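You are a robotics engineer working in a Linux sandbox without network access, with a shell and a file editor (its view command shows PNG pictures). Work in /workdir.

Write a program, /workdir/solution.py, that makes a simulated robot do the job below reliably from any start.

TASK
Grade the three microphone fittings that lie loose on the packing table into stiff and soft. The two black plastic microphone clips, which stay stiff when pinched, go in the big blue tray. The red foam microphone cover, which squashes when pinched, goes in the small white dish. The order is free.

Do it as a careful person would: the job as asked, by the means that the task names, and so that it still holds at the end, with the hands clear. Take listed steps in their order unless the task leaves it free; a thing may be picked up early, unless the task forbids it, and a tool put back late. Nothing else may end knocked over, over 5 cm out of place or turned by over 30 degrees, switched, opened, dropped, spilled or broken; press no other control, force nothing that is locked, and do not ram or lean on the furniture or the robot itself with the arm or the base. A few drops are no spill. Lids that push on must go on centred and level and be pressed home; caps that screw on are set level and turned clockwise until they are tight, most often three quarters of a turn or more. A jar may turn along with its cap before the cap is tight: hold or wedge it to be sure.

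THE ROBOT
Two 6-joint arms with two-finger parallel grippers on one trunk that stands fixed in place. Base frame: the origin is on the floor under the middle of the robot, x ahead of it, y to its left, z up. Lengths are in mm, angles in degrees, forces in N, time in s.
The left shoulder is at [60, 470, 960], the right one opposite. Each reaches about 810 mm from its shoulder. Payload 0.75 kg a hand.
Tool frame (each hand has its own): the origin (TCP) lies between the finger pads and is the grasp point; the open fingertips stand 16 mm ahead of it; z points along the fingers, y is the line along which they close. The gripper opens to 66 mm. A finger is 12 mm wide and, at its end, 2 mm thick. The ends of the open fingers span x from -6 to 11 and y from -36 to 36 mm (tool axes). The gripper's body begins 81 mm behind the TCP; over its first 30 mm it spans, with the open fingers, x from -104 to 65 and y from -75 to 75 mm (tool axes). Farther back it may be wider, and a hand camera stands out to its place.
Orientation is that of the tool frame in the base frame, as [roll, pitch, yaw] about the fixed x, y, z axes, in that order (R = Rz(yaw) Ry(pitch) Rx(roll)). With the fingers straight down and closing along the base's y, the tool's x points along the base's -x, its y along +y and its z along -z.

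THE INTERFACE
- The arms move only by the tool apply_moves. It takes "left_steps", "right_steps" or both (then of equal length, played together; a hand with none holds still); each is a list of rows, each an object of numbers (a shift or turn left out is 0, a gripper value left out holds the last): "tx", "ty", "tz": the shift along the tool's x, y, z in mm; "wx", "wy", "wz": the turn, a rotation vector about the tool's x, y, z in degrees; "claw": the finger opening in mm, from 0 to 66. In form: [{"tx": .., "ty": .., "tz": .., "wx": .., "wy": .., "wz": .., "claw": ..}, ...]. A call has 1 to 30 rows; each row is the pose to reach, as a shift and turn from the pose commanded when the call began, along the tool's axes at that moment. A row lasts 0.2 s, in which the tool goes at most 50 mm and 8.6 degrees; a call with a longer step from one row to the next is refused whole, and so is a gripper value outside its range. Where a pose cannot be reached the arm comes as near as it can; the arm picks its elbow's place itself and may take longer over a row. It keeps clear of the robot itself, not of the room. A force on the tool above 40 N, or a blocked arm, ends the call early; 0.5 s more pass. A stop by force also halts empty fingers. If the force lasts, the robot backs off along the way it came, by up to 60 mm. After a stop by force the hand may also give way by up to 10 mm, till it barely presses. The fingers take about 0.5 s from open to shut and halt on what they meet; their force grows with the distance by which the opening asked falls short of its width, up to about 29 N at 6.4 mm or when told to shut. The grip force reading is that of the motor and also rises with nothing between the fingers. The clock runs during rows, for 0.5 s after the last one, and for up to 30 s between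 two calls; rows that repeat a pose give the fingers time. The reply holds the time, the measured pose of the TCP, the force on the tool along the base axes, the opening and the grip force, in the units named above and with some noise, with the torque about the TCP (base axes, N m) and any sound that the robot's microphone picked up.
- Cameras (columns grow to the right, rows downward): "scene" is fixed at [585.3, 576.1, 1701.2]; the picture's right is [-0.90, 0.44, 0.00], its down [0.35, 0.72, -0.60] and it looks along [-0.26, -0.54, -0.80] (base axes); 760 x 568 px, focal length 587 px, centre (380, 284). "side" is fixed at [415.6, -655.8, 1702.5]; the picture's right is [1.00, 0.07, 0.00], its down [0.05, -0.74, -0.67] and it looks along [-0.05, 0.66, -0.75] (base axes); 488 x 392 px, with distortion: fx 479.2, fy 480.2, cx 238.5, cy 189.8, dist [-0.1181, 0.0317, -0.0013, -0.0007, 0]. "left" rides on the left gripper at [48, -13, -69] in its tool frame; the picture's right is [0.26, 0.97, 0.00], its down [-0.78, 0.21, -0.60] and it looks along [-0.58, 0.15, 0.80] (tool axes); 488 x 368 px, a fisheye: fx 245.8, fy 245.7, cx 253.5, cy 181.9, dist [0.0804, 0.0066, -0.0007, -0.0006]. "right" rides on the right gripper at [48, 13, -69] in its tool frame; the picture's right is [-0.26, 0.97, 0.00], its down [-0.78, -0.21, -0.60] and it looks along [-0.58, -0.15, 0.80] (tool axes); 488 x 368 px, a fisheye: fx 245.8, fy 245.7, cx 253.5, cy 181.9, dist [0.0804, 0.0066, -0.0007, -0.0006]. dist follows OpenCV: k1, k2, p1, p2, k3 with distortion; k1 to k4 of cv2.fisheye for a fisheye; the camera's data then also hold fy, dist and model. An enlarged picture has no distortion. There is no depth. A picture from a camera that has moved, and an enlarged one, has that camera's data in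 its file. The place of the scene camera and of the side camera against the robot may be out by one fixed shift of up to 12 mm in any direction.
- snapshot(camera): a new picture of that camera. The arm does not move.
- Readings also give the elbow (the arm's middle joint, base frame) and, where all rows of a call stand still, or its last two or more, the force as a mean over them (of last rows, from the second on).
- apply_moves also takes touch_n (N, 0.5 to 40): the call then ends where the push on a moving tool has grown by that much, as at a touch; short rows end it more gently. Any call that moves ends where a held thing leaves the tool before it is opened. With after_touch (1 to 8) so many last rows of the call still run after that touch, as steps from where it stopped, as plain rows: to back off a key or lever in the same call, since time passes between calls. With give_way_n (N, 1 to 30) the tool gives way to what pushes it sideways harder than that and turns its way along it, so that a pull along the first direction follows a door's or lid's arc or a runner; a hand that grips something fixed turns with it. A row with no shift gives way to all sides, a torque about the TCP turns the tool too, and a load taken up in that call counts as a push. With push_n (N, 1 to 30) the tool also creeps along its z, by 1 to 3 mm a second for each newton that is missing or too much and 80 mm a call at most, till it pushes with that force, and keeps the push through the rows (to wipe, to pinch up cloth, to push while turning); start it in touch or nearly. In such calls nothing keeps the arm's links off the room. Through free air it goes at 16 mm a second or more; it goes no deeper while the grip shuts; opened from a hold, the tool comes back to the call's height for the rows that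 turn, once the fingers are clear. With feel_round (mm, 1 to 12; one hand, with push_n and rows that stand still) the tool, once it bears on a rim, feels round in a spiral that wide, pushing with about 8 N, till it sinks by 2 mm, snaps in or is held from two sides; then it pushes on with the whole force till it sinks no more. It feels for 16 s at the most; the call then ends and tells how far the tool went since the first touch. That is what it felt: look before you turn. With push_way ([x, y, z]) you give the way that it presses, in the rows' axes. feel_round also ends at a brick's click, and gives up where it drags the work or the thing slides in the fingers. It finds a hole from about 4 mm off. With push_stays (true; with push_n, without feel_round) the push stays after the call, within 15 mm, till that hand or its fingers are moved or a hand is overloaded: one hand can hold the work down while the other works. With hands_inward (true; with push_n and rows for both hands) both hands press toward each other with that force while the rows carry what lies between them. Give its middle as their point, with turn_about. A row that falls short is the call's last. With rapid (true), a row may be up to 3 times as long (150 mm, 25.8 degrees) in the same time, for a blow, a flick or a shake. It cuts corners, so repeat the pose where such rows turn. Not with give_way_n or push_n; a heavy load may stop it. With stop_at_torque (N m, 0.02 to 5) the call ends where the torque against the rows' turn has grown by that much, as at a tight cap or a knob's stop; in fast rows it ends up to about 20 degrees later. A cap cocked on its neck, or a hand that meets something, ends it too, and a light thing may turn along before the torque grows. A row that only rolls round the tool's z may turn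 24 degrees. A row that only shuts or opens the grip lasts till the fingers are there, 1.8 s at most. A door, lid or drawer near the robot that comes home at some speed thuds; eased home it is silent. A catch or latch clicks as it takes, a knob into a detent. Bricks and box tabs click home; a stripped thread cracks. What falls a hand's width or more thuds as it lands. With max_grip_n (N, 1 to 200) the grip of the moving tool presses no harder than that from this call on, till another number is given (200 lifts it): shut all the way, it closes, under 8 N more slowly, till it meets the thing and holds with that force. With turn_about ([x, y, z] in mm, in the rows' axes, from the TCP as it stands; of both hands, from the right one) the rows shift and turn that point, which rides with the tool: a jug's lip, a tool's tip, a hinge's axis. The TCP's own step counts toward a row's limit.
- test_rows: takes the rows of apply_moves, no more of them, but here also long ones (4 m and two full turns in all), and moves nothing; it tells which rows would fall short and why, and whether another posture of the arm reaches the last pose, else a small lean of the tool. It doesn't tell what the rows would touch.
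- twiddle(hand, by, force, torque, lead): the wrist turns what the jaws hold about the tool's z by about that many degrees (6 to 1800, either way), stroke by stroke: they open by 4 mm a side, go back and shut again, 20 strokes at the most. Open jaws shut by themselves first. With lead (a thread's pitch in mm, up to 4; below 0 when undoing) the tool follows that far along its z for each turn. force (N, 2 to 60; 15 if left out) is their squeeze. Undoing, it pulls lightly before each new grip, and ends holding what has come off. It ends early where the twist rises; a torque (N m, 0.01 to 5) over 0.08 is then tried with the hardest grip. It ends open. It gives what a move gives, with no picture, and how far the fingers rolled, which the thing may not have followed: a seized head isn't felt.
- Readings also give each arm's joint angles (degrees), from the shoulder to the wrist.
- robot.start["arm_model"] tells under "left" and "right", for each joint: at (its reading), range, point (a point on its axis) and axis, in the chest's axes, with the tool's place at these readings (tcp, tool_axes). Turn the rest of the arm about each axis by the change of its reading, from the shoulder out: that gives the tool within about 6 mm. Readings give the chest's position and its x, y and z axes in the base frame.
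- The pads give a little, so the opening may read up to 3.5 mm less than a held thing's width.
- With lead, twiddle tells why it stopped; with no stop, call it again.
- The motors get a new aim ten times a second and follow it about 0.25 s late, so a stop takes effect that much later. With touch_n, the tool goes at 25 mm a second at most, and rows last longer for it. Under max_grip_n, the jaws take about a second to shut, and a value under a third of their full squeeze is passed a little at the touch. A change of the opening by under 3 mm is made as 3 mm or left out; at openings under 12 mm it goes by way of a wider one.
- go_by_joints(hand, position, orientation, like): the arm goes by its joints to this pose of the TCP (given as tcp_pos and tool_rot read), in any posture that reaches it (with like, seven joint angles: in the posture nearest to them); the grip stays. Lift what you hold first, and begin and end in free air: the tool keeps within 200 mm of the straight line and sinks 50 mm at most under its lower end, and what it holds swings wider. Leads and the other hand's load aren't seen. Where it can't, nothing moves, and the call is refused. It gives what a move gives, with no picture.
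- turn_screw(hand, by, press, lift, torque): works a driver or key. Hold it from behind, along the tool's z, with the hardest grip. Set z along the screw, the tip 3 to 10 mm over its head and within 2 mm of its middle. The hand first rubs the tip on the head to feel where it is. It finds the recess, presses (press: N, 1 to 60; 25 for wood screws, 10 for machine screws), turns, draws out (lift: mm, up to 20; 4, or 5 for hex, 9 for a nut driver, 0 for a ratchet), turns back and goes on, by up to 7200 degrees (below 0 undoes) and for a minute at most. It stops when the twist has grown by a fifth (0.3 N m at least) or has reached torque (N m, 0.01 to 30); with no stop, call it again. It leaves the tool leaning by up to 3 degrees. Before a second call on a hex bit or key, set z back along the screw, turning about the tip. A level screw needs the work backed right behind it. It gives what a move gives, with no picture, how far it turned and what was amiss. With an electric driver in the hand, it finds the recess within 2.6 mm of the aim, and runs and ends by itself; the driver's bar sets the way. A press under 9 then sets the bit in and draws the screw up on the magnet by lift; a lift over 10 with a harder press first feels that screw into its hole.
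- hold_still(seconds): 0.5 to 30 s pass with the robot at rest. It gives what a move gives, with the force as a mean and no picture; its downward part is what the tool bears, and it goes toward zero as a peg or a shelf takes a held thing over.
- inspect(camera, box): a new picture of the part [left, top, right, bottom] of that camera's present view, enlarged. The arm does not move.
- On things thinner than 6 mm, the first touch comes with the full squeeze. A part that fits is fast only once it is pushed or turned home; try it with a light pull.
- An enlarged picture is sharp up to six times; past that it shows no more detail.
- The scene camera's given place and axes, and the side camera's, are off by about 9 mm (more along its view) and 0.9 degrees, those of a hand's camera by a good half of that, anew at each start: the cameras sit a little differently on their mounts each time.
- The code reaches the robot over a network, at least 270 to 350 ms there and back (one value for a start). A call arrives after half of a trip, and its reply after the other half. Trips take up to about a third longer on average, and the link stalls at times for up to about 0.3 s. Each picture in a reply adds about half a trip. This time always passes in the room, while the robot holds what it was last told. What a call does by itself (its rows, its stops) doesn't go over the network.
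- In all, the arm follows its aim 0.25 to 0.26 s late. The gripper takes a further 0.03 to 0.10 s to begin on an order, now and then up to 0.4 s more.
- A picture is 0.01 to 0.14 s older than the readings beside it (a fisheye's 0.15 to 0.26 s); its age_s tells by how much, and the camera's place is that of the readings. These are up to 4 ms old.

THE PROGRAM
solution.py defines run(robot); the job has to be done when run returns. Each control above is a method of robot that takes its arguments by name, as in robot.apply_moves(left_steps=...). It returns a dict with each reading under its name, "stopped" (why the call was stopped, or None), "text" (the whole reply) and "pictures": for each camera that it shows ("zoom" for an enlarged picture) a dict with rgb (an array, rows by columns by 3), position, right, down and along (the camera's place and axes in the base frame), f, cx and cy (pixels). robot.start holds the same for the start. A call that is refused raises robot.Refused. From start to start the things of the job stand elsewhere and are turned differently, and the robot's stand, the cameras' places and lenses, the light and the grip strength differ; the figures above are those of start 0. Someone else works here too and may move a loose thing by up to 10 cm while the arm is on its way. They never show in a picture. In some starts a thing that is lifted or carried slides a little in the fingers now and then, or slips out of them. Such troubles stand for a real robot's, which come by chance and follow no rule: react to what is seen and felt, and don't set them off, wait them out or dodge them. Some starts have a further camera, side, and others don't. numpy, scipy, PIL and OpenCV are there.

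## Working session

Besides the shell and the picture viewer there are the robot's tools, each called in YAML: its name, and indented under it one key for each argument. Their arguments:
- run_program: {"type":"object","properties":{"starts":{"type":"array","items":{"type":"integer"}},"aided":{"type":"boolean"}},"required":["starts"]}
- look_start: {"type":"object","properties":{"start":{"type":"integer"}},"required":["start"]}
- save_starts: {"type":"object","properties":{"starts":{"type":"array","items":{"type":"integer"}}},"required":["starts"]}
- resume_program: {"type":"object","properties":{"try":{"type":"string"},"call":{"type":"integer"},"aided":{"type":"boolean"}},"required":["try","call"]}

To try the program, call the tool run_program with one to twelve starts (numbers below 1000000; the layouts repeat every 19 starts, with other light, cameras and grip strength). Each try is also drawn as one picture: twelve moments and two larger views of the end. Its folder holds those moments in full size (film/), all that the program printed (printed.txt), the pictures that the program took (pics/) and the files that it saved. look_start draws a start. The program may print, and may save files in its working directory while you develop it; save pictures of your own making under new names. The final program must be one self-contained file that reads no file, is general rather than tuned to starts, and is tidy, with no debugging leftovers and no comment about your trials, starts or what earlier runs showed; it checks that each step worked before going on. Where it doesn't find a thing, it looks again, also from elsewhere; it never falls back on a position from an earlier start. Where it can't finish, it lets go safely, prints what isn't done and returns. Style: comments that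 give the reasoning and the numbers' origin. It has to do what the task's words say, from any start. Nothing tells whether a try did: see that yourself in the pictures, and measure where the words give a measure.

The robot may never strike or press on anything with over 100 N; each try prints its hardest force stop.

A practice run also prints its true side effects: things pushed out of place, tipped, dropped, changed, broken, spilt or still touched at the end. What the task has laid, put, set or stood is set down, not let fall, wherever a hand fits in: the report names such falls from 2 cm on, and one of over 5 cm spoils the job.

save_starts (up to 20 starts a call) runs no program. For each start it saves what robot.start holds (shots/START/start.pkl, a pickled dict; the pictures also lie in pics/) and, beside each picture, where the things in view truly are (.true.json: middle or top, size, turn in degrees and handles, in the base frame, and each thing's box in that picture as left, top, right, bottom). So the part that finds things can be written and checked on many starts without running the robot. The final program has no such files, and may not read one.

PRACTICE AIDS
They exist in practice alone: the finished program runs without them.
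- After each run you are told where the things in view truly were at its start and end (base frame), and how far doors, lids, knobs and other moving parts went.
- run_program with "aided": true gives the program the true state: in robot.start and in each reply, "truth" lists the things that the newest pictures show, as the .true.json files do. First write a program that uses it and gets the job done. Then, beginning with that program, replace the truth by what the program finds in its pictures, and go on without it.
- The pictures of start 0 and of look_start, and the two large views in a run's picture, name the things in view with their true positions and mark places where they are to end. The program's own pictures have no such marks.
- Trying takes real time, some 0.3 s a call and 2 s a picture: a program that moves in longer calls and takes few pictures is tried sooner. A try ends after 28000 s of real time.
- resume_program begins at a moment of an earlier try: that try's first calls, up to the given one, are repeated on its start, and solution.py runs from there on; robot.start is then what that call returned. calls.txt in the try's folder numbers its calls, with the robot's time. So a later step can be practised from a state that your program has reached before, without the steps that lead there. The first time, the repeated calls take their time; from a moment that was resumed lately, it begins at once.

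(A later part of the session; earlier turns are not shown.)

```bash
cd /workdir/dev; ls -la . ..; cat build.sh; cat p1_shapes.py p2_vision.py
```

```text
.:
total 256
drwxr-xr-x 2 agent agent  4096 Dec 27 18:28 .
drwxr-xr-x 7 agent agent  4096 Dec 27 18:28 ..
-rw-r--r-- 1 agent agent 58590 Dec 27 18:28 all.py
-rw-r--r-- 1 agent agent   567 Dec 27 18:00 brief.py
-rwxr-xr-x 1 agent agent   371 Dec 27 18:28 build.sh
-rw-r--r-- 1 agent agent  1211 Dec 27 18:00 dbg1.py
-rw-r--r-- 1 agent agent  1205 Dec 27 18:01 dbg2.py
-rw-r--r-- 1 agent agent   768 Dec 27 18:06 dbg3.py
-rw-r--r-- 1 agent agent   339 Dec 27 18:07 dbg4.py
-rw-r--r-- 1 agent agent  1625 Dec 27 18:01 evalclip.py
-rw-r--r-- 1 agent agent  1103 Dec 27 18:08 evaldish.py
-rw-r--r-- 1 agent agent  1671 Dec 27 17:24 evalfix.py
-rw-r--r-- 1 agent agent   814 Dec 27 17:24 evalhand.py
-rw-r--r-- 1 agent agent  1293 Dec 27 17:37 evalplan.py
-rw-r--r-- 1 agent agent  1878 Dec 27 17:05 exp_head.py
-rw-r--r-- 1 agent agent   502 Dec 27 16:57 fing.py
-rw-r--r-- 1 agent agent  3251 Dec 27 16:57 fitdims.py
-rw-r--r-- 1 agent agent  3532 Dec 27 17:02 fitfing.py
-rw-r--r-- 1 agent agent  1730 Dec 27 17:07 fric.py
-rw-r--r-- 1 agent agent  4013 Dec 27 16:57 geo.py
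-rw-r--r-- 1 agent agent   854 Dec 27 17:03 grip.py
-rw-r--r-- 1 agent agent  1727 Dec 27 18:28 inject.py
-rw-r--r-- 1 agent agent   525 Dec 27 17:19 lay.py
-rw-r--r-- 1 agent agent   363 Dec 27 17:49 mont.py
-rw-r--r-- 1 agent agent  8565 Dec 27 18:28 p1_shapes.py
-rw-r--r-- 1 agent agent 19952 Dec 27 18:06 p2_vision.py
-rw-r--r-- 1 agent agent  6042 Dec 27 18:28 p3_arm.py
-rw-r--r-- 1 agent agent  5389 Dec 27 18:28 p4_plan.py
-rw-r--r-- 1 agent agent 18642 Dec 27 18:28 p5_job.py
-rw-r--r-- 1 agent agent  4388 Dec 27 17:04 poseerr.py
-rw-r--r-- 1 agent agent   672 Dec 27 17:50 replay.py
-rw-r--r-- 1 agent agent   528 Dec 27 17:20 showev.py
-rw-r--r-- 1 agent agent  1443 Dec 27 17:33 showfit.py
-rw-r--r-- 1 agent agent   657 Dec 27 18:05 showl.py
-rw-r--r-- 1 agent agent  1029 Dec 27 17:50 t1.py
-rw-r--r-- 1 agent agent  4476 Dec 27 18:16 wrap.py

..:
total 96
drwxr-xr-x  7 agent agent  4096 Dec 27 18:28 .
drwxr-xr-x 22 root  root   4096 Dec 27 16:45 ..
drwxr-xr-x  2 agent agent  4096 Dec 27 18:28 dev
drwxr-xr-x  2 agent agent  4096 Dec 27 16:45 pics
drwxr-xr-x 34 agent agent  4096 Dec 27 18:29 runs
drwxr-xr-x 41 agent agent  4096 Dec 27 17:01 shots
-rw-r--r--  1 agent agent 64838 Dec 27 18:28 solution.py
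drwxr-xr-x  3 agent agent  4096 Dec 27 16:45 start0
-rw-r--r--  1 agent agent   799 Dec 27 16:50 summ.py
#!/bin/bash
cd /workdir/dev; cat p1_shapes.py p2_vision.py p3_arm.py p4_plan.py p5_job.py > all.py
if [ "$1" = final ]; then cp all.py ../solution.py; else cat all.py wrap.py > ../solution.py; fi
if [ "$1" = inject ]; then echo "SCEN = $2" >> ../solution.py; cat inject.py >> ../solution.py; fi
python3 -m py_compile ../solution.py && rm -rf ../__pycache__; wc -l all.py
"""Grade three microphone fittings: the two stiff clips go in the blue tray, the soft foam cover in the white dish.

The fixed cameras tell roughly where things are. The left hand's camera, calibrated on its own fingers and on
the level tray, then measures each thing by laying its known outline on the picture. The left arm does all the
carrying, since the fittings lie on its side; it leans the tool where it would not reach otherwise.
Lengths are in mm, angles in degrees, forces in N. Poses are in the base frame unless a comment says otherwise.
"""
from collections import namedtuple
from contextlib import suppress
from itertools import product

import cv2
import numpy as np
from scipy.ndimage import map_coordinates, maximum_filter
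from scipy.optimize import least_squares
from scipy.spatial.transform import Rotation

TABLE = 860.0                       # height of the table top; each look corrects the hand's height against it
FLOOR = 3.0                         # thickness of the tray's and the dish's floor
UP = np.array([0.0, 0.0, 1.0])
DOWNWARD = np.diag([-1.0, 1.0, -1.0])   # the tool with its fingers straight down, closing along y


# ---------------------------------------------------------------- geometry

Pose = namedtuple("Pose", "tcp axes")


def turn(vector):
    return Rotation.from_rotvec(vector, degrees=True).as_matrix()


def turn_vector(matrix):
    return Rotation.from_matrix(matrix).as_rotvec(degrees=True)


def wrap(angle):
    return (angle + 180) % 360 - 180


def norm(v):
    return np.linalg.norm(v, axis=-1)


def unit(v):
    return v / (norm(v)[..., None] + 1e-9)


def box(x, y, z):
    return np.array(list(product(x, y, z)), float)


def barrel(profile, sides=20):
    """Corners of a round body about z, from (radius, z) pairs."""
    angles = np.arange(sides) * 2 * np.pi / sides
    return np.array([[r * np.cos(a), r * np.sin(a), z] for r, z in profile for a in angles])


def box_distance(points, half):
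    """Signed distance from a centred box."""
    beyond = np.abs(points) - half
    return norm(np.maximum(beyond, 0)) + np.minimum(beyond.max(-1), 0)


# ---------------------------------------------------------------- the things

def redness(rgb):
    return (rgb[..., 0] - rgb[..., 1]) / (rgb[..., 0] + rgb[..., 1] + 20)


def blueness(rgb):
    return (rgb[..., 2] - rgb[..., 0]) / (rgb[..., 2] + rgb[..., 0] + 20)


def yellowness(rgb):
    return (np.minimum(rgb[..., 0], 1.3 * rgb[..., 1]) - rgb[..., 2]) / (rgb[..., 0] + rgb[..., 2] + 20)


def lightness(rgb):
    """Low on black plastic and on the clip's brass ring, which reflect little blue; high on table, tray and foam."""
    return np.maximum(rgb[..., 2], rgb[..., 0] - rgb[..., 1])


def darkness(rgb):
    """The root makes the step from black plastic to a shadow count more than that from shadow to light."""
    return -np.sqrt(lightness(rgb) / 255)


# One way in which a thing can rest: its turn, the yaws that look different, where the pads go (own frame),
# the own axis along which they close (None: any level one) and the width there.
Rest = namedtuple("Rest", "turn yaws hold closing width")
# A kind of thing: convex parts about its middle, the colour measure that rises on it, and its ways to rest.
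Kind = namedtuple("Kind", "name parts colour rests")

# All sizes are measured in enlarged pictures of the things.
# A clip is a U of three plates, a hinge block and a round stem; its y runs from the U to the stem.
CLIP = Kind("clip", [box((13.8, 17), (-30, -7), (-19, 19)), box((-17, -13.8), (-30, -7), (-19, 19)),
                     box((-13, 13), (-8.4, -4.5), (-20, 20)), box((-6, 6), (-4.5, 8.7), (-6.7, 6.7)),
                     barrel([(10.9, 8.7), (10.9, 30)], 12)[:, [0, 2, 1]]], darkness,
            [Rest(turn([-15.2, 0, 0]), range(0, 360, 10), (0, -16, 7), (1, 0, 0), 34),       # on the U's edge
             Rest(turn([-9.2, 0, 0]) @ turn([0, 90, 0]), range(0, 360, 10), (0, 16, 0), (0, 0, 1), 22),  # on a plate
             Rest(turn([90, 0, 0]), range(0, 180, 10), (0, 17, 0), None, 22),                # stem up
             Rest(turn([-90, 0, 0]), range(0, 180, 10), (0, -15, 0), (1, 0, 0), 34)])        # stem down
RING = (0.0, 28.0, 0.0)             # middle of the brass ring at the stem's end
# The cover is a barrel, 65 wide and 70 long, with its opening at +z.
FOAM = Kind("foam cover", [barrel([(18.2, -35), (26, -27), (29.5, -19), (31.8, -11), (32.5, -4), (32.2, 5),
                                   (31, 15), (28.3, 25), (24.6, 35)])], redness,
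            [Rest(np.eye(3), [0], (0, 0, 21), None, 60),                                     # standing
             Rest(turn([0, 90, 0]), range(0, 360, 15), (-17, 0, 0), (0, 1, 0), 58)])         # lying
TRAY = Kind("blue tray", [box((-140, 140), (-110, 110), (-25, 25))], blueness,
            [Rest(np.eye(3), range(0, 180, 5), None, None, None)])
DISH = Kind("white dish", [box((-65, 65), (-50, 50), (-7, 7))], None,
            [Rest(np.eye(3), np.arange(0, 180, 2.5), None, None, None)])
WALL = 3.0                          # thickness of the tray's and the dish's walls


class Thing:
    """A thing that rests on the table at (x, y), turned by yaw. Its score tells how well it fitted a picture."""

    def __init__(self, kind, rest, x, y, yaw, score=0.0):
        self.kind, self.rest, self.yaw, self.score = kind, rest, yaw, score
        self.corners = np.vstack(kind.parts)
        self.axes = turn(yaw * UP) @ rest.turn
        self.middle = np.array([x, y, TABLE - (self.corners @ self.axes[2]).min()])

    def moved(self, dx, dy, dyaw=0.0, score=0.0):
        return Thing(self.kind, self.rest, self.middle[0] + dx, self.middle[1] + dy, self.yaw + dyaw, score)

    def to_base(self, points):
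        return np.asarray(points, float) @ self.axes.T + self.middle

    def to_own(self, points):
        return (points - self.middle) @ self.axes

    def parts(self):
        return [self.to_base(part) for part in self.kind.parts]

    def points(self):
        return self.to_base(self.corners)

    def apart(self, other):
        return norm((self.middle - other.middle)[:2])

    def inside_by(self, points):
        """For a tray or dish: how far the points lie inside its walls, seen from above."""
        return -box_distance(self.to_own(points)[..., :2], self.corners.max(0)[:2] - WALL)

    def distance(self, points):
        """How far the points are from this thing; for a tray or dish, from its walls."""
        own, half = self.to_own(points), self.corners.max(0)
        if self.kind is CLIP:
            return box_distance(own, half)
        across = norm(own[..., :2]) if self.kind is FOAM else self.inside_by(points) + WALL / 2
        radius = half[0] if self.kind is FOAM else WALL / 2
        return box_distance(np.stack([across, own[..., 2]], -1), np.array([radius, half[2]]))


# ---------------------------------------------------------------- the gripper (tool frame)

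PAD = np.array([2.5, 0.0, 10.0])    # middle of the patch near the fingertips that does the holding
FULL_GAP = 66.0


def finger_pair(gap, sections):
    """Corners of both fingers, from cross-sections (z, x span, y span beyond half the gap)."""
    finger = np.vstack([box(x, np.add(y, gap / 2), [z]) for z, x, y in sections])
    return [finger, finger * [1, -1, 1]]


def finger_tips(gap):
    """The last 40 mm of the fingers are clean wedges, measured in the hand camera's pictures."""
    return finger_pair(gap, [(16.6, (-2.4, 7.4), (0.1, 1.6)), (-24, (-17, 15.8), (4.1, 19.1))])


def finger_parts(gap):
    """The whole fingers, measured in side views: wedge, shank, and the bulge on the hand camera's side."""
    return (finger_tips(gap)
            + finger_pair(gap, [(-24, (-17, 16), (4, 19)), (-38, (-23, 19), (5, 26)), (-55, (-29, 19), (5, 27)),
                                (-80, (-22, 20), (5, 27))])
            + finger_pair(gap, [(-33, (0, 16), (4, 25)), (-41, (0, 26), (4, 27)), (-50, (0, 29), (4, 27)),
                                (-58, (0, 26), (4, 27)), (-80, (0, 21), (4, 27))]))


def gripper_points(gap):
    """Points on the gripper that can meet something: finger edges, rail, hand camera and the box opposite."""
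    points = [np.linspace(part[:4], part[4:], 7).reshape(-1, 3) for part in finger_tips(gap)]
    points += [part[part[:, 2] > -60] for part in finger_parts(gap)[2:]]
    points += [box((-20, 20), np.linspace(-76, 76, 9), [-72]), box((42, 58), (-26, -13, 0), [-69]),
               box([66], (-26, -13, 0), [-80]), box((-105, -80), (-26, 0, 26), [-96])]
    return np.vstack(points)


# ---------------------------------------------------------------- cameras

# The true hand is some millimetres and up to 6 degrees off its reading. Its error is kept as three numbers: how
# much higher it is, and its tilt about x and y. The rest needs no estimate, as things are measured from the hand.
# A fitting's size in the picture tells the height; only the large tray tells the tilt.
DOUBT_BY_FITTING = (5.0, 0.1, 0.1)
DOUBT_BY_TRAY = (5.0, 2.0, 2.0)


def corrected(pose, error):
    return Pose(pose.tcp + error[0] * UP, turn([*error[1:], 0]) @ pose.axes)


class View:
    """A picture with the place and axes (right, down, along as columns) of its camera."""

    def __init__(self, picture):
        self.rgb = picture["rgb"].astype(np.float32)
        self.eye = np.array(picture["position"], float)
        self.axes = Rotation.from_matrix(np.c_[picture["right"], picture["down"], picture["along"]]).as_matrix()
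        self.focal = np.array([picture["f"], picture.get("fy", picture["f"])])
        self.centre = np.array([picture["cx"], picture["cy"]]) - 0.5    # array indices count from a pixel's middle
        self.fisheye = picture.get("model") == "fisheye"
        self.dist = picture.get("dist")
        self.clear = np.ones(self.rgb.shape[:2], np.float32)            # 1 where the picture shows the room

    def project(self, points):
        x, y, z = np.moveaxis((points - self.eye) @ self.axes, -1, 0)
        if self.fisheye:
            radius = np.hypot(x, y) + 1e-9
            angle = np.minimum(np.arctan2(radius, z), 1.7)              # the lens model folds back farther out
            scale = angle * np.polyval([*self.dist[::-1], 1], angle ** 2) / radius
            x, y = x * scale, y * scale
        else:
            x, y = x / np.maximum(z, 1), y / np.maximum(z, 1)
            if self.dist is not None:
                k1, k2, p1, p2, k3 = self.dist
                r2 = np.minimum(x * x + y * y, 1)
                gain = np.polyval([k3, k2, k1, 1], r2)
                x, y = (x * gain + 2 * p1 * x * y + p2 * (r2 + 2 * x * x),
                        y * gain + 2 * p2 * x * y + p1 * (r2 + 2 * y * y))
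        return np.stack([x, y], -1) * self.focal + self.centre

    def shows(self, thing):
        """The share of a thing's outline that lies in the clear part of the picture."""
        return float(sample(self.clear, self.project(outline(thing.parts(), self.eye, 5)[0])).mean())

    def slant(self, thing):
        """How far from straight above the thing is seen."""
        return np.degrees(np.arccos(unit(self.eye - thing.middle)[2]))

    def hide(self, parts, margin):
        """Mark what these convex parts cover, and margin pixels round it, as not clear."""
        covered = np.zeros(self.clear.shape, np.uint8)
        for part in parts:
            cv2.fillPoly(covered, [np.round(self.project(outline([part], self.eye, 3)[0])).astype(np.int32)], 1)
        self.clear[cv2.dilate(covered, disc(margin)) > 0] = 0


class HandView(View):
    """A picture of the left hand's camera, placed by the tool's reading, the mount and the hand's error."""

    # Where the camera is said to sit in the tool frame; the given camera data are the tool's reading times this.
    SAID_EYE = np.array([47.5, -12.7, -68.4])
    SAID_AXES = Rotation.from_matrix([[0.2559, -0.7757, -0.5769], [0.9667, 0.2053, 0.1528],
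                                      [0.0, -0.5968, 0.8024]]).as_matrix()
    LENS_CIRCLE = 285               # px; the picture's corners beyond it are black

    def __init__(self, picture, mount):
        """mount: the camera's true shift and turn from where it is said to sit. It starts in the tool frame."""
< truncated lines 319-356 >
...or 20 cm round where a thing was."""
        self.view, self.height, self.step = view, height, step
        self.low, high = ((240, -420), (780, 600)) if near is None else near.middle[:2] + [[-200], [200]]
        x, y = np.meshgrid(*[np.arange(a, b, step) for a, b in zip(self.low, high)])
        pixels = view.project(np.stack([x, y, np.full_like(x, height)], -1)).astype(np.float32)
        self.rgb = cv2.remap(view.rgb, pixels, None, cv2.INTER_LINEAR, borderMode=cv2.BORDER_REPLICATE)
        self.clear = cv2.remap(view.clear, pixels, None, cv2.INTER_LINEAR)
        # 1 within a ring's radius of brass, which reads 0.3 and more in yellowness; the table reads under 0.18.
        self.brass = cv2.dilate(cv2.blur(ramp(yellowness(self.rgb), 0.2, 0.3), (2, 2)), disc(11 / step))

    def to_base(self, cell):
        return self.low + self.step * np.asarray(cell, float)

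    def to_cells(self, points):
        """Where the lines of sight through these points cross the sheet."""
        eye = self.view.eye
        crossing = eye + (points - eye) * (self.height - eye[2]) / (points[..., 2:] - eye[2])
        return (crossing[..., :2] - self.low) / self.step

    def evidence(self, kind):
        """+1 where the colour is that of the kind, -1 where it is not, 0 where nothing is seen.

        Foam reads 0.5 and more in redness, the tray 0.25 (in a glint) and more in blueness, the table under
        0.15 in both. A clip is under 0.4 as light as the ground round it, even in the gripper's shadow; that
        ground is what is left when all dark patches narrower than 60 mm are filled in.
        """
        red, blue = redness(self.rgb), blueness(self.rgb)
        if kind is CLIP:
            light = cv2.convertScaleAbs(lightness(self.rgb))
            ground = cv2.morphologyEx(light, cv2.MORPH_CLOSE, disc(30 / self.step))
            like = ramp(light / (ground + 1.0), 0.62, 0.38) * ramp(np.maximum(red, blue), 0.4, 0.26)
        else:
            like = ramp(red, 0.22, 0.38) if kind is FOAM else ramp(blue, 0.1, 0.22)
        return ((2 * like - 1) * self.clear).astype(np.float32)

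    def match(self, evidence, thing, reach, band):
        """Slide the thing's silhouette by up to reach; it scores 1 if it is all its colour and a band round it none."""
        outlines = [cv2.convexHull(self.to_cells(part).astype(np.float32))[:, 0] for part in thing.parts()]
        border, slide = int(band / self.step) + 1, int(reach / self.step)
        corner = np.floor(np.vstack(outlines).min(0)).astype(int) - border
        size = np.ceil(np.vstack(outlines).max(0)).astype(int) + border + 1 - corner
        inside = np.zeros(size[::-1], np.uint8)
        for polygon in outlines:
            cv2.fillConvexPoly(inside, np.round((polygon - corner) * 16).astype(np.int32), 255, cv2.LINE_AA, 4)
        inside = (inside > 200).astype(np.uint8)
        around = cv2.dilate(inside, disc(border - 1)) - inside
        weights = (inside / inside.sum() - around / around.sum()).astype(np.float32) / 2
        shift = np.c_[np.eye(2), slide - corner]
        patch = cv2.warpAffine(evidence, shift, tuple(size + 2 * slide), flags=cv2.INTER_NEAREST)
        scores = cv2.matchTemplate(patch, weights, cv2.TM_CCORR)
        if thing.kind is CLIP:      # its shadow can be as dark as it is; the ring then tells where the stem lies
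            shift[:, 2] = slide - self.to_cells(thing.to_base(RING))
            scores += 0.25 * cv2.warpAffine(self.brass, shift, scores.shape)
        _, score, _, cell = cv2.minMaxLoc(scores)
        return thing.moved(*(np.array(cell) - slide) * self.step, score=score)


def find_fittings(view, kind, error=None, expected=()):
    """Things of this kind in the view, the best first; error is the hand's, for a hand view.

    Each blob of the right colour and size is tried with the silhouette of every rest and yaw. The likeliest few,
    and the expected things as they last lay, are then laid on the picture's edges. The score is the mean of both fits.
    """
    size = np.vstack(kind.parts).max(0).mean()      # about the radius of the blob it makes
    sheet = Sheet(view, TABLE + size, 1.25)
    evidence = sheet.evidence(kind)
    blobs = (cv2.GaussianBlur(evidence, (0, 0), 0.5 * size / sheet.step)
             - cv2.GaussianBlur(evidence, (0, 0), 1.3 * size / sheet.step))
    peaks = np.argwhere((blobs == maximum_filter(blobs, int(2 * size / sheet.step))) & (blobs > 0.25))
    likely = [sheet.match(evidence, thing, 15, 5) for thing in expected if view.shows(thing) > 0.5]
    for row, column in sorted(peaks, key=lambda cell: -blobs[tuple(cell)])[:8]:
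        x, y = sheet.to_base((column, row))
        tries = [sheet.match(evidence, Thing(kind, rest, x, y, yaw), 20, 5) for rest in kind.rests for yaw in rest.yaws]
        likely += distinct(tries, lambda a, b: a.rest is b.rest and abs(wrap(a.yaw - b.yaw)) < 60)[:5]
    found = []
    for thing in likely:
        if thing.score > 0.45:
            fitted, _ = measure(view, thing, error, DOUBT_BY_FITTING)
            unusual = 0.1 * (thing.rest is not kind.rests[0])       # a shadow in a clip's U can mimic another rest
            found.append(fitted.moved(0, 0, score=(thing.score + fitted.score) / 2 - unusual))
    return distinct([thing for thing in found if thing.score > 0.5],     # one thing on each line of sight
                    lambda a, b: norm(np.cross(a.middle - b.middle, unit(b.middle - view.eye))) < 1.2 * size)


def distinct(things, alike):
    """The things, best first, without those that are like a better one."""
    kept = []
    for thing in sorted(things, key=lambda thing: -thing.score):
        if not any(alike(thing, other) for other in kept):
            kept.append(thing)
    return kept


def find_tray(view, near=None):
    """The tray: the largest blue patch, or the best match within 13 cm and 20 degrees of where it was."""
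    sheet = Sheet(view, TABLE + 25, 4.0)
    evidence = sheet.evidence(TRAY)
    if near is None:
        _, _, _, cell = cv2.minMaxLoc(cv2.GaussianBlur(evidence, (0, 0), 60 / sheet.step))
        guesses = [Thing(TRAY, TRAY.rests[0], *sheet.to_base(cell), yaw) for yaw in TRAY.rests[0].yaws]
    else:
        guesses = [near.moved(0, 0, yaw) for yaw in range(-20, 21, 4)]
    tray = max((sheet.match(evidence, guess, 130, 16) for guess in guesses), key=lambda thing: thing.score)
    return tray if tray.score > 0.3 else None


def find_dish(view, near=None):
    """The dish: a bright, plain floor inside a rim that shows as a bright line on all four sides.

    Its colour is no help, as the table can be just as white in strong light. What foam or fingers hide of it
    does not count, up to half of each side.
    """
    sheet = Sheet(view, TABLE + 14, 1.5, near)
    light = cv2.GaussianBlur(sheet.rgb.min(-1), (0, 0), 0.6)
    light /= np.percentile(light, 75) + 1                   # the bare table, which fills most of the sheet
    seen = cv2.erode(sheet.clear * (redness(sheet.rgb) < 0.25), disc(2))
    pale = cv2.erode(ramp(light, 0.35, 0.6), disc(1)) * seen
    long, short = (np.vstack(DISH.parts).max(0)[:2] - WALL / 2) / sheet.step
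    span = int(np.hypot(*light.shape))
    best = None
    for yaw in DISH.rests[0].yaws:
        spin = cv2.getRotationMatrix2D((light.shape[1] / 2, light.shape[0] / 2), yaw, 1)
        spin[:, 2] += (span - np.array(light.shape[::-1])) / 2
        image, counts, usable = (cv2.warpAffine(layer, spin, (span, span)) for layer in (light, seen, pale))

        def mean(layer, size):
            return cv2.blur(layer, size) / np.maximum(cv2.blur(counts, size), 0.5)

        sides, lines = [], 0
        for axis, offset, length in ((1, long, short), (0, short, long)):
            ridge = 2 * image - np.roll(image, 2, axis) - np.roll(image, -2, axis)
            line = ramp(ridge, 0.02, 0.2) * usable
            along = mean(line, (2, int(1.8 * length)) if axis else (int(1.8 * length), 2))
            sides += [np.roll(along, int(round(way * offset)), axis) for way in (-1, 1)]
            lines = lines + line
        floor = mean(usable * (1 - np.minimum(3 * lines, 1)), (int(1.7 * long), int(1.6 * short)))
        _, score, _, cell = cv2.minMaxLoc(np.sqrt(np.sqrt(np.abs(np.prod(sides, axis=0)))) * floor)
        if best is None or score > best.score:
            x, y = sheet.to_base(cv2.invertAffineTransform(spin) @ [cell[0] - 0.5, cell[1] - 0.5, 1])
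            best = Thing(DISH, DISH.rests[0], x, y, yaw, score=score)
    return best if best.score > 0.2 else None


# ---------------------------------------------------------------- measuring things

def outline(parts, eye, spacing):
    """Points along the silhouette of some convex parts as seen from eye, and its direction at each."""
    ahead = np.vstack(parts).mean(0) - eye
    across = unit(np.cross(ahead, [0.3, 0.5, 0.8]))
    frame = np.c_[across, np.cross(unit(ahead), across), ahead / norm(ahead) ** 2]

    def flat(points):               # in mm at the parts' distance
        seen = (points - eye) @ frame
        return seen[:, :2] / seen[:, 2:]

    hulls = [part[cv2.convexHull(flat(part).astype(np.float32), returnPoints=False)[:, 0]] for part in parts]
    points, directions = [], []
    for hull in hulls:
        edges = np.roll(hull, -1, 0) - hull
        counts = np.maximum(1, np.round(norm(edges) / spacing)).astype(int)
        edge = np.repeat(np.arange(len(hull)), counts)
        on = hull[edge] + edges[edge] * np.concatenate([(np.arange(n) + 0.5) / n for n in counts])[:, None]
        free = np.ones(len(on), bool)
        for other in hulls:
            if other is not hull:   # drop what lies within another part, or within 0.7 mm of it
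                corners = flat(other)
                sides, reach = unit(np.roll(corners, -1, 0) - corners), flat(on)[:, None] - corners
                free &= (sides[:, 0] * reach[..., 1] - sides[:, 1] * reach[..., 0]).min(1) < -0.7
        points.append(on[free])
        directions.append(unit(edges[edge][free]))
    return np.vstack(points), np.vstack(directions)


def pixels_and_normals(view, points, directions):
    pixels = view.project(points)
    tangents = unit(view.project(points + 0.1 * directions) - pixels)
    return pixels, np.c_[tangents[:, 1], -tangents[:, 0]]       # the normals point outward


def find_edges(view, colour, points, directions, reach):
    """Search up to reach pixels across an outline for where the colour measure drops outward.

    Gives the pixels found, the normals, which points are in clear view, and which of those have an edge.
    """
    pixels, normals = pixels_and_normals(view, points, directions)
    offsets = np.arange(-reach - 1.5, reach + 1.6, 0.5)
    profile = sample(colour, pixels[:, None] + normals[:, None] * offsets[:, None], np.nan)
    drops, offsets = np.nan_to_num(profile[:, :-6] - profile[:, 6:]), offsets[3:-3]     # over 3 px, the blur
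    best = np.argmax(drops * (1 - 0.3 * (offsets / reach) ** 2), 1)
    drop = drops[np.arange(len(best)), best]
    weights = np.maximum(drops - 0.6 * drop[:, None], 0) * (np.abs(offsets - offsets[best][:, None]) <= 3)
    found = pixels + normals * ((weights * offsets).sum(1) / (weights.sum(1) + 1e-9))[:, None]
    visible = (sample(view.clear, pixels) > 0.9) & (sample(view.clear, found) > 0.9)
    return found, normals, visible, visible & (drop > 0.09)


def fit_outline(view, parts, colour, spacing, arrange, spread, reaches):
    """Find the parameters, each within about its spread of 0, that lay a body's outline on its edges.

    arrange(parameters) places the view and gives the body's axes and middle. The search narrows through reaches.
    Returns the parameters and the share of the visible outline that ends within 1.5 px of an edge.
    """
    scaled = np.zeros(len(spread))
    for reach in reaches:
        axes, middle = arrange(scaled * spread)
        points, directions = outline(parts, (view.eye - middle) @ axes, spacing)
        found, normals, visible, good = find_edges(view, colour, points @ axes.T + middle, directions @ axes.T, reach)

        def misses(scaled):
            axes, middle = arrange(scaled * spread)
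            return ((view.project(points @ axes.T + middle) - found) * normals).sum(1)[good]

        def residuals(scaled):      # a Cauchy loss lets wrong edges (shadows, neighbours) fade out
            width, miss = max(1.0, reach / 4), misses(scaled)
            return np.r_[0.5 * np.sign(miss) * np.sqrt(np.log1p((miss / width) ** 2)), scaled]

        scaled = least_squares(residuals, scaled, method="lm", max_nfev=12 * len(spread)).x
    return scaled * spread, (np.abs(misses(scaled)) < 1.5).sum() / max(visible.sum(), 1)


def measure(view, thing, error=None, doubt=None):
    """Refine where a thing stands; for a hand view also the hand's error, each part within about its doubt.

    Returns the thing, with its score now the share of its visible outline that fits, and the error.
    """
    def arrange(values):
        if error is not None:
            view.in_base_frame(error + values[3:])
        return turn(values[2] * UP) @ thing.axes, thing.middle + [*values[:2], 0]

    spread = np.r_[15.0, 15.0, 15.0, [] if error is None else doubt]
    spacing, reaches = (4.0, (24, 16, 10, 6, 4, 3)) if thing.kind is TRAY else (1.5, (9, 7, 5, 3, 3))
    values, share = fit_outline(view, thing.kind.parts, thing.kind.colour(view.rgb), spacing, arrange, spread, reaches)
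    arrange(np.zeros(len(spread)))
    return thing.moved(*values[:3], score=share), None if error is None else error + values[3:]


def calibrate_mount(pictures):
    """The hand camera's true shift and turn on its mount, from the open fingers' outline; None if they don't fit.

    The fingers stay put in the picture while the table moves, so the brightest of several pictures shows them clean.
    The mount is off by up to about 10 mm and half a degree, enough to miss a fitting.
    """
    view = HandView({**pictures[0], "rgb": np.max([picture["rgb"] for picture in pictures], axis=0)}, np.zeros(6))
    dark, tips = darkness(view.rgb), finger_tips(FULL_GAP)
    points, directions = outline(tips, view.eye, 1.5)
    points, directions = points[points[:, 2] > -18], directions[points[:, 2] > -18]
    _, normals = pixels_and_normals(view, points, directions)
    shifts = box(*[np.arange(-16, 17, 2)] * 3)
    pixels = view.project(points - shifts[:, None])
    contrast = (sample(dark, pixels - 3 * normals) - sample(dark, pixels + 3 * normals)).mean(1)
    rough = np.r_[shifts[contrast.argmax()], 0, 0, 0]

    def arrange(values):
        view.mount = rough + values
        view.in_tool_frame()
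        return np.eye(3), np.zeros(3)

    arrange(np.zeros(6))
    view.hide(finger_parts(FULL_GAP)[2:], 8)        # where the wedges join the shanks there is no edge
    values, share = fit_outline(view, tips, dark, 0.7, arrange, np.repeat([4.0, 0.4], 3), (6, 4, 3))
    return rough + values if share > 0.7 else None
```

```bash
cd /workdir/dev; cat p3_arm.py p4_plan.py
```

```text
# ---------------------------------------------------------------- the arms

SHOULDER = np.array([60.0, 470.0, 960.0])   # the left one
WRIST = 200.0                       # from the TCP back to the wrist's centre, by the arm model
REACH = 592.0                       # of 606; with a straighter elbow, friction alone reads as 40 N and stops a move
TWIST_LIMIT = 130.0                 # the wrist rolls by 175 either way, and leaning sideways uses up some of it
FULL_SQUEEZE = 200                  # lifts the limit on the grip, which then gives its 29 N
BRISK, CARRYING, SLOW = 35.0, 20.0, 8.0     # mm in a row of 0.2 s


class Mishap(Exception):
    """A step did not work out; the job takes stock and goes on from there."""


class ForceStop(Mishap):
    """The robot ended a move, as its force reading passed the limit."""


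def azimuth(point):
    return np.degrees(np.arctan2(point[1] - SHOULDER[1], point[0] - SHOULDER[0]))


def leaned(axes, point, angle):
    """The tool at a point, turned so that its fingers point that much farther away from the shoulder."""
    return turn(angle * unit(np.cross(point - SHOULDER, UP))) @ axes


def upright(point, twist=0.0):
    """Fingers straight down; without twist the wrist's roll is in its middle and the camera faces outward."""
    return turn((azimuth(point) + twist) * UP) @ DOWNWARD


def backed(pose, distance):
    return Pose(pose.tcp - distance * pose.axes[:, 2], pose.axes)


def raised(pose, height):
    return Pose(np.r_[pose.tcp[:2], max(pose.tcp[2], height)], pose.axes)


def angle_between(axes, other):
    return norm(turn_vector(axes @ other.T))


def difference(pose, other):
    """Millimetres or degrees, whichever is more: a degree moves the gripper's near parts by about a millimetre."""
    return max(norm(pose.tcp - other.tcp), angle_between(pose.axes, other.axes))


def to_numbers(pose):
    """TCP, lean and spin. Between two such sets the wrist never rolls through its stop."""
    fingers = pose.axes[:, 2]
    lean = unit(np.cross(fingers, UP)) * np.degrees(np.arccos(np.clip(-fingers[2], -1, 1)))
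    twist = turn_vector(turn(-lean) @ pose.axes @ upright(pose.tcp).T)[2]
    return np.r_[pose.tcp, lean[:2], azimuth(pose.tcp) + twist]


def from_numbers(numbers):
    return Pose(numbers[:3], turn([*numbers[3:5], 0]) @ turn(numbers[5] * UP) @ DOWNWARD)


class Arm:
    """Moves a hand between true poses, which are its readings corrected by the error that the camera has found."""

    def __init__(self, robot, side):
        self.robot, self.side, self.reply = robot, side, robot.start
        self.error = np.zeros(3)

    def reading(self):
        angles = self.reply[self.side + "_tool_rot"]
        return Pose(np.array(self.reply[self.side + "_tcp_pos"], float),
                    Rotation.from_euler("xyz", angles, degrees=True).as_matrix())

    def pose(self):
        return corrected(self.reading(), self.error)

    def gap(self):
        return self.reply[self.side + "_finger_gap"]

    def stretch(self, pose):
        """How far the wrist is from the shoulder at this pose."""
        return norm(backed(corrected(pose, -self.error), WRIST).tcp - SHOULDER)

    def lean_needed(self, pose):
        for lean in range(61):
            if self.stretch(Pose(pose.tcp, leaned(pose.axes, pose.tcp, lean))) <= REACH:
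                break
        return lean

    def in_reach(self, pose):
        return Pose(pose.tcp, leaned(pose.axes, pose.tcp, self.lean_needed(pose)))

    def play(self, rows, **options):
        try:
            self.reply = self.robot.apply_moves(**{self.side + "_steps": rows}, **options)
        except self.robot.Refused as refusal:
            raise Mishap(f"a move was refused: {refusal}") from refusal
        self.check_reply()

    def check_reply(self):
        reason = self.reply["stopped"]
        if reason:
            raise (ForceStop if "force" in reason else Mishap)(f"the {self.side} hand was {reason}")

    def open(self, gap, force=FULL_SQUEEZE):
        for _ in range(3):
            with suppress(ForceStop):       # the arm stands still, so that was friction; but it halts the fingers
                self.play([{"claw": float(gap)}] * 2, max_grip_n=force)
                return

    def shut(self, force):
        self.open(0, force)

    def glide(self, goal, step):
        """Command the change from the present reading to the goal, along a straight line."""
        start, end = to_numbers(self.reading()), to_numbers(corrected(goal, -self.error))
        change = np.abs(end - start)
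        count = max(norm(change[:3]) / step, (norm(change[3:5]) + change[5]) / 7)     # a row may turn by 8.6
        path = [from_numbers(numbers) for numbers in np.linspace(start, end, int(count) + 2)]
        for first in range(0, len(path) - 1, 20):       # 20 rows keep a call's turn under half a circle
            origin = path[first]
            changes = [np.r_[(pose.tcp - origin.tcp) @ origin.axes, turn_vector(origin.axes.T @ pose.axes)]
                       for pose in path[first + 1:first + 21]]
            self.play([dict(zip(("tx", "ty", "tz", "wx", "wy", "wz"), row.tolist())) for row in changes])

    def go(self, goal, step, within, tries=6):
        """Go to a pose. Friction leaves the hand up to 3 cm short where a joint reverses, so the rest is made up."""
        for _ in range(tries):
            try:
                self.glide(goal, step)
            except ForceStop:       # on the way straight up there is nothing to run into, so that was friction
                way = goal.tcp - self.pose().tcp
                if way[2] < norm(way[:2]):
                    raise
            if norm(self.pose().tcp - goal.tcp) < within:
                return True
        return False

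    def rise(self, height, step, within):
        """Go straight up. On a slanted way the shoulder's friction would let the hand drag along low at first."""
        if self.pose().tcp[2] < height - within:
            self.go(self.in_reach(raised(self.pose(), height)), step, within)


# ---------------------------------------------------------------- planning

PLAY = 8.0                          # on each side between a thing and the fingers that come to take it
LET_GO = 5.0                        # and between it and the fingers that have let it go
ROOM = 12.0                         # wished for between the gripper or its load and anything else
TIP_ROOM = 4.0                      # between the fingertips and what a thing rests on

# square: the tool's axes without roll. As the pads shut they square a thing up, so it rides in the hand as it lay
# in these axes; load and middle are its corners and middle then, in the tool frame.
Grasp = namedtuple("Grasp", "thing pose gap release_gap square load middle")
Release = namedtuple("Release", "pose thing")


def room_left(points, obstacles):
    """The least distance from the obstacles, for each set of points."""
    distances = [obstacle.distance(points).min(-1) for obstacle in obstacles]
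    return np.min(distances + [np.full(points.shape[:-2], ROOM)], axis=0)


def plan_grasp(arm, thing, obstacles, lean):
    """The best way to take a thing, or None. With the tool pitched by lean it can be set down level.

    The costs are in degrees of roll, which tips the thing as the fingers shut and is used only to reach far ones.
    """
    hold = thing.to_base(thing.rest.hold)
    gap, release_gap = (min(thing.rest.width + 2 * play, FULL_GAP) for play in (PLAY, LET_GO))
    if thing.rest.closing is None:
        twists = np.arange(-90, 91, 15)
    else:
        x, y, _ = thing.axes @ thing.rest.closing
        twists = wrap(np.degrees(np.arctan2(y, x)) - azimuth(hold) + np.array([-90, 90]))
    body, present = gripper_points(gap), arm.pose().axes
    best, least = None, np.inf
    for twist, pitch, roll in product(twists[np.abs(twists) < TWIST_LIMIT], range(-20, 45, 4), range(-30, 31, 3)):
        square = upright(hold, twist) @ turn([0, -pitch, 0])
        axes = square @ turn([roll, 0, 0])
        points = hold + (body - PAD) @ axes.T
        rise = max(0, TABLE + TIP_ROOM - points[:, 2].min())
        pose = Pose(hold - axes @ PAD + rise * UP, axes)
        cost = (abs(roll) + 0.3 * abs(pitch - lean) + 2 * rise + 0.03 * abs(twist)
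                + 0.05 * angle_between(axes, present))       # a plan is not changed for a trifle
        if cost < least and arm.stretch(pose) <= REACH:
            room = room_left(points + rise * UP, obstacles)
            cost += 0.4 * (ROOM - room) ** 2
            if cost < least and room > 0:
                held = (np.vstack([thing.points(), thing.middle]) - hold) @ square + (hold - pose.tcp) @ axes
                best, least = Grasp(thing, pose, gap, release_gap, square, held[:-1], held[-1]), cost
    return best


def plan_release(arm, grasp, home, obstacles):
    """The best way to set the held thing on the floor of its home, or None. The costs are in degrees of its tilt."""
    spots = home.to_base(box(*[np.linspace(-half, half, 61) for half in home.corners.max(0)[:2]], [0]))
    corner, body = near_part(home), gripper_points(grasp.release_gap)
    spin_now = to_numbers(Pose(grasp.pose.tcp, grasp.square))[5]
    best, least = None, np.inf
    for tilt, twist in product(range(0, 61, 4), range(-120, 121, 15)):
        spin = azimuth(corner) + twist - spin_now
        axes = leaned(turn(spin * UP) @ grasp.square, corner, tilt)
        load, gripper = grasp.load @ axes.T, body @ axes.T
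        base_cost = tilt + 0.03 * abs(twist)
        if base_cost >= least or gripper[:, 2].min() < load[:, 2].min():
            continue
        tcps = spots - axes @ grasp.middle
        tcps[:, 2] = TABLE + FLOOR - load[:, 2].min()
        tcps = tcps[arm.stretch(Pose(tcps, axes)) <= REACH]
        inside = home.inside_by(tcps[:, None] + load).min(1)
        tcps, inside = tcps[inside > 0], inside[inside > 0]
        by_walls = np.minimum(inside, room_left(tcps[:, None] + gripper, [home]))
        by_others = room_left(tcps[:, None] + np.vstack([gripper, load]), obstacles)    # a nudge matters less here
        costs = (base_cost + 0.4 * (ROOM - by_walls) ** 2 + 0.15 * (ROOM - by_others) ** 2
                 + 0.02 * norm((tcps + axes @ grasp.middle - corner)[:, :2]))
        costs[np.minimum(by_walls, by_others) <= 0] = np.inf
        if len(costs) and costs.min() < least:
            tcp, least = tcps[costs.argmin()], costs.min()
            shift = tcp + axes @ grasp.middle - grasp.thing.middle
            best = Release(Pose(tcp, axes), grasp.thing.moved(*shift[:2], spin))
    return best


def near_part(home):
    """Where things go in a tray or dish: the point nearest to the shoulder that is 65 mm from its outsides."""
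    limit = np.maximum(home.corners.max(0) - 65, 0)
    return home.to_base(np.clip(home.to_own(SHOULDER), -limit, limit))


def vantage(arm, point, distance):
    """A pose from which the camera sees a point, as nearly from above as the arm's reach allows.

    The fingers hide what lies over 25 degrees ahead of the tool's axis and the picture ends 6 behind it,
    so the point is put at 13.
    """
    for lean in range(-6, 50, 2):
        axes = leaned(upright(point), point, lean)
        sight = axes @ turn([0, -13, 0])[:, 2]
        pose = Pose(point - distance * sight - axes @ HandView.SAID_EYE, axes)
        if arm.stretch(pose) <= REACH - 10:
            break
    return pose
```

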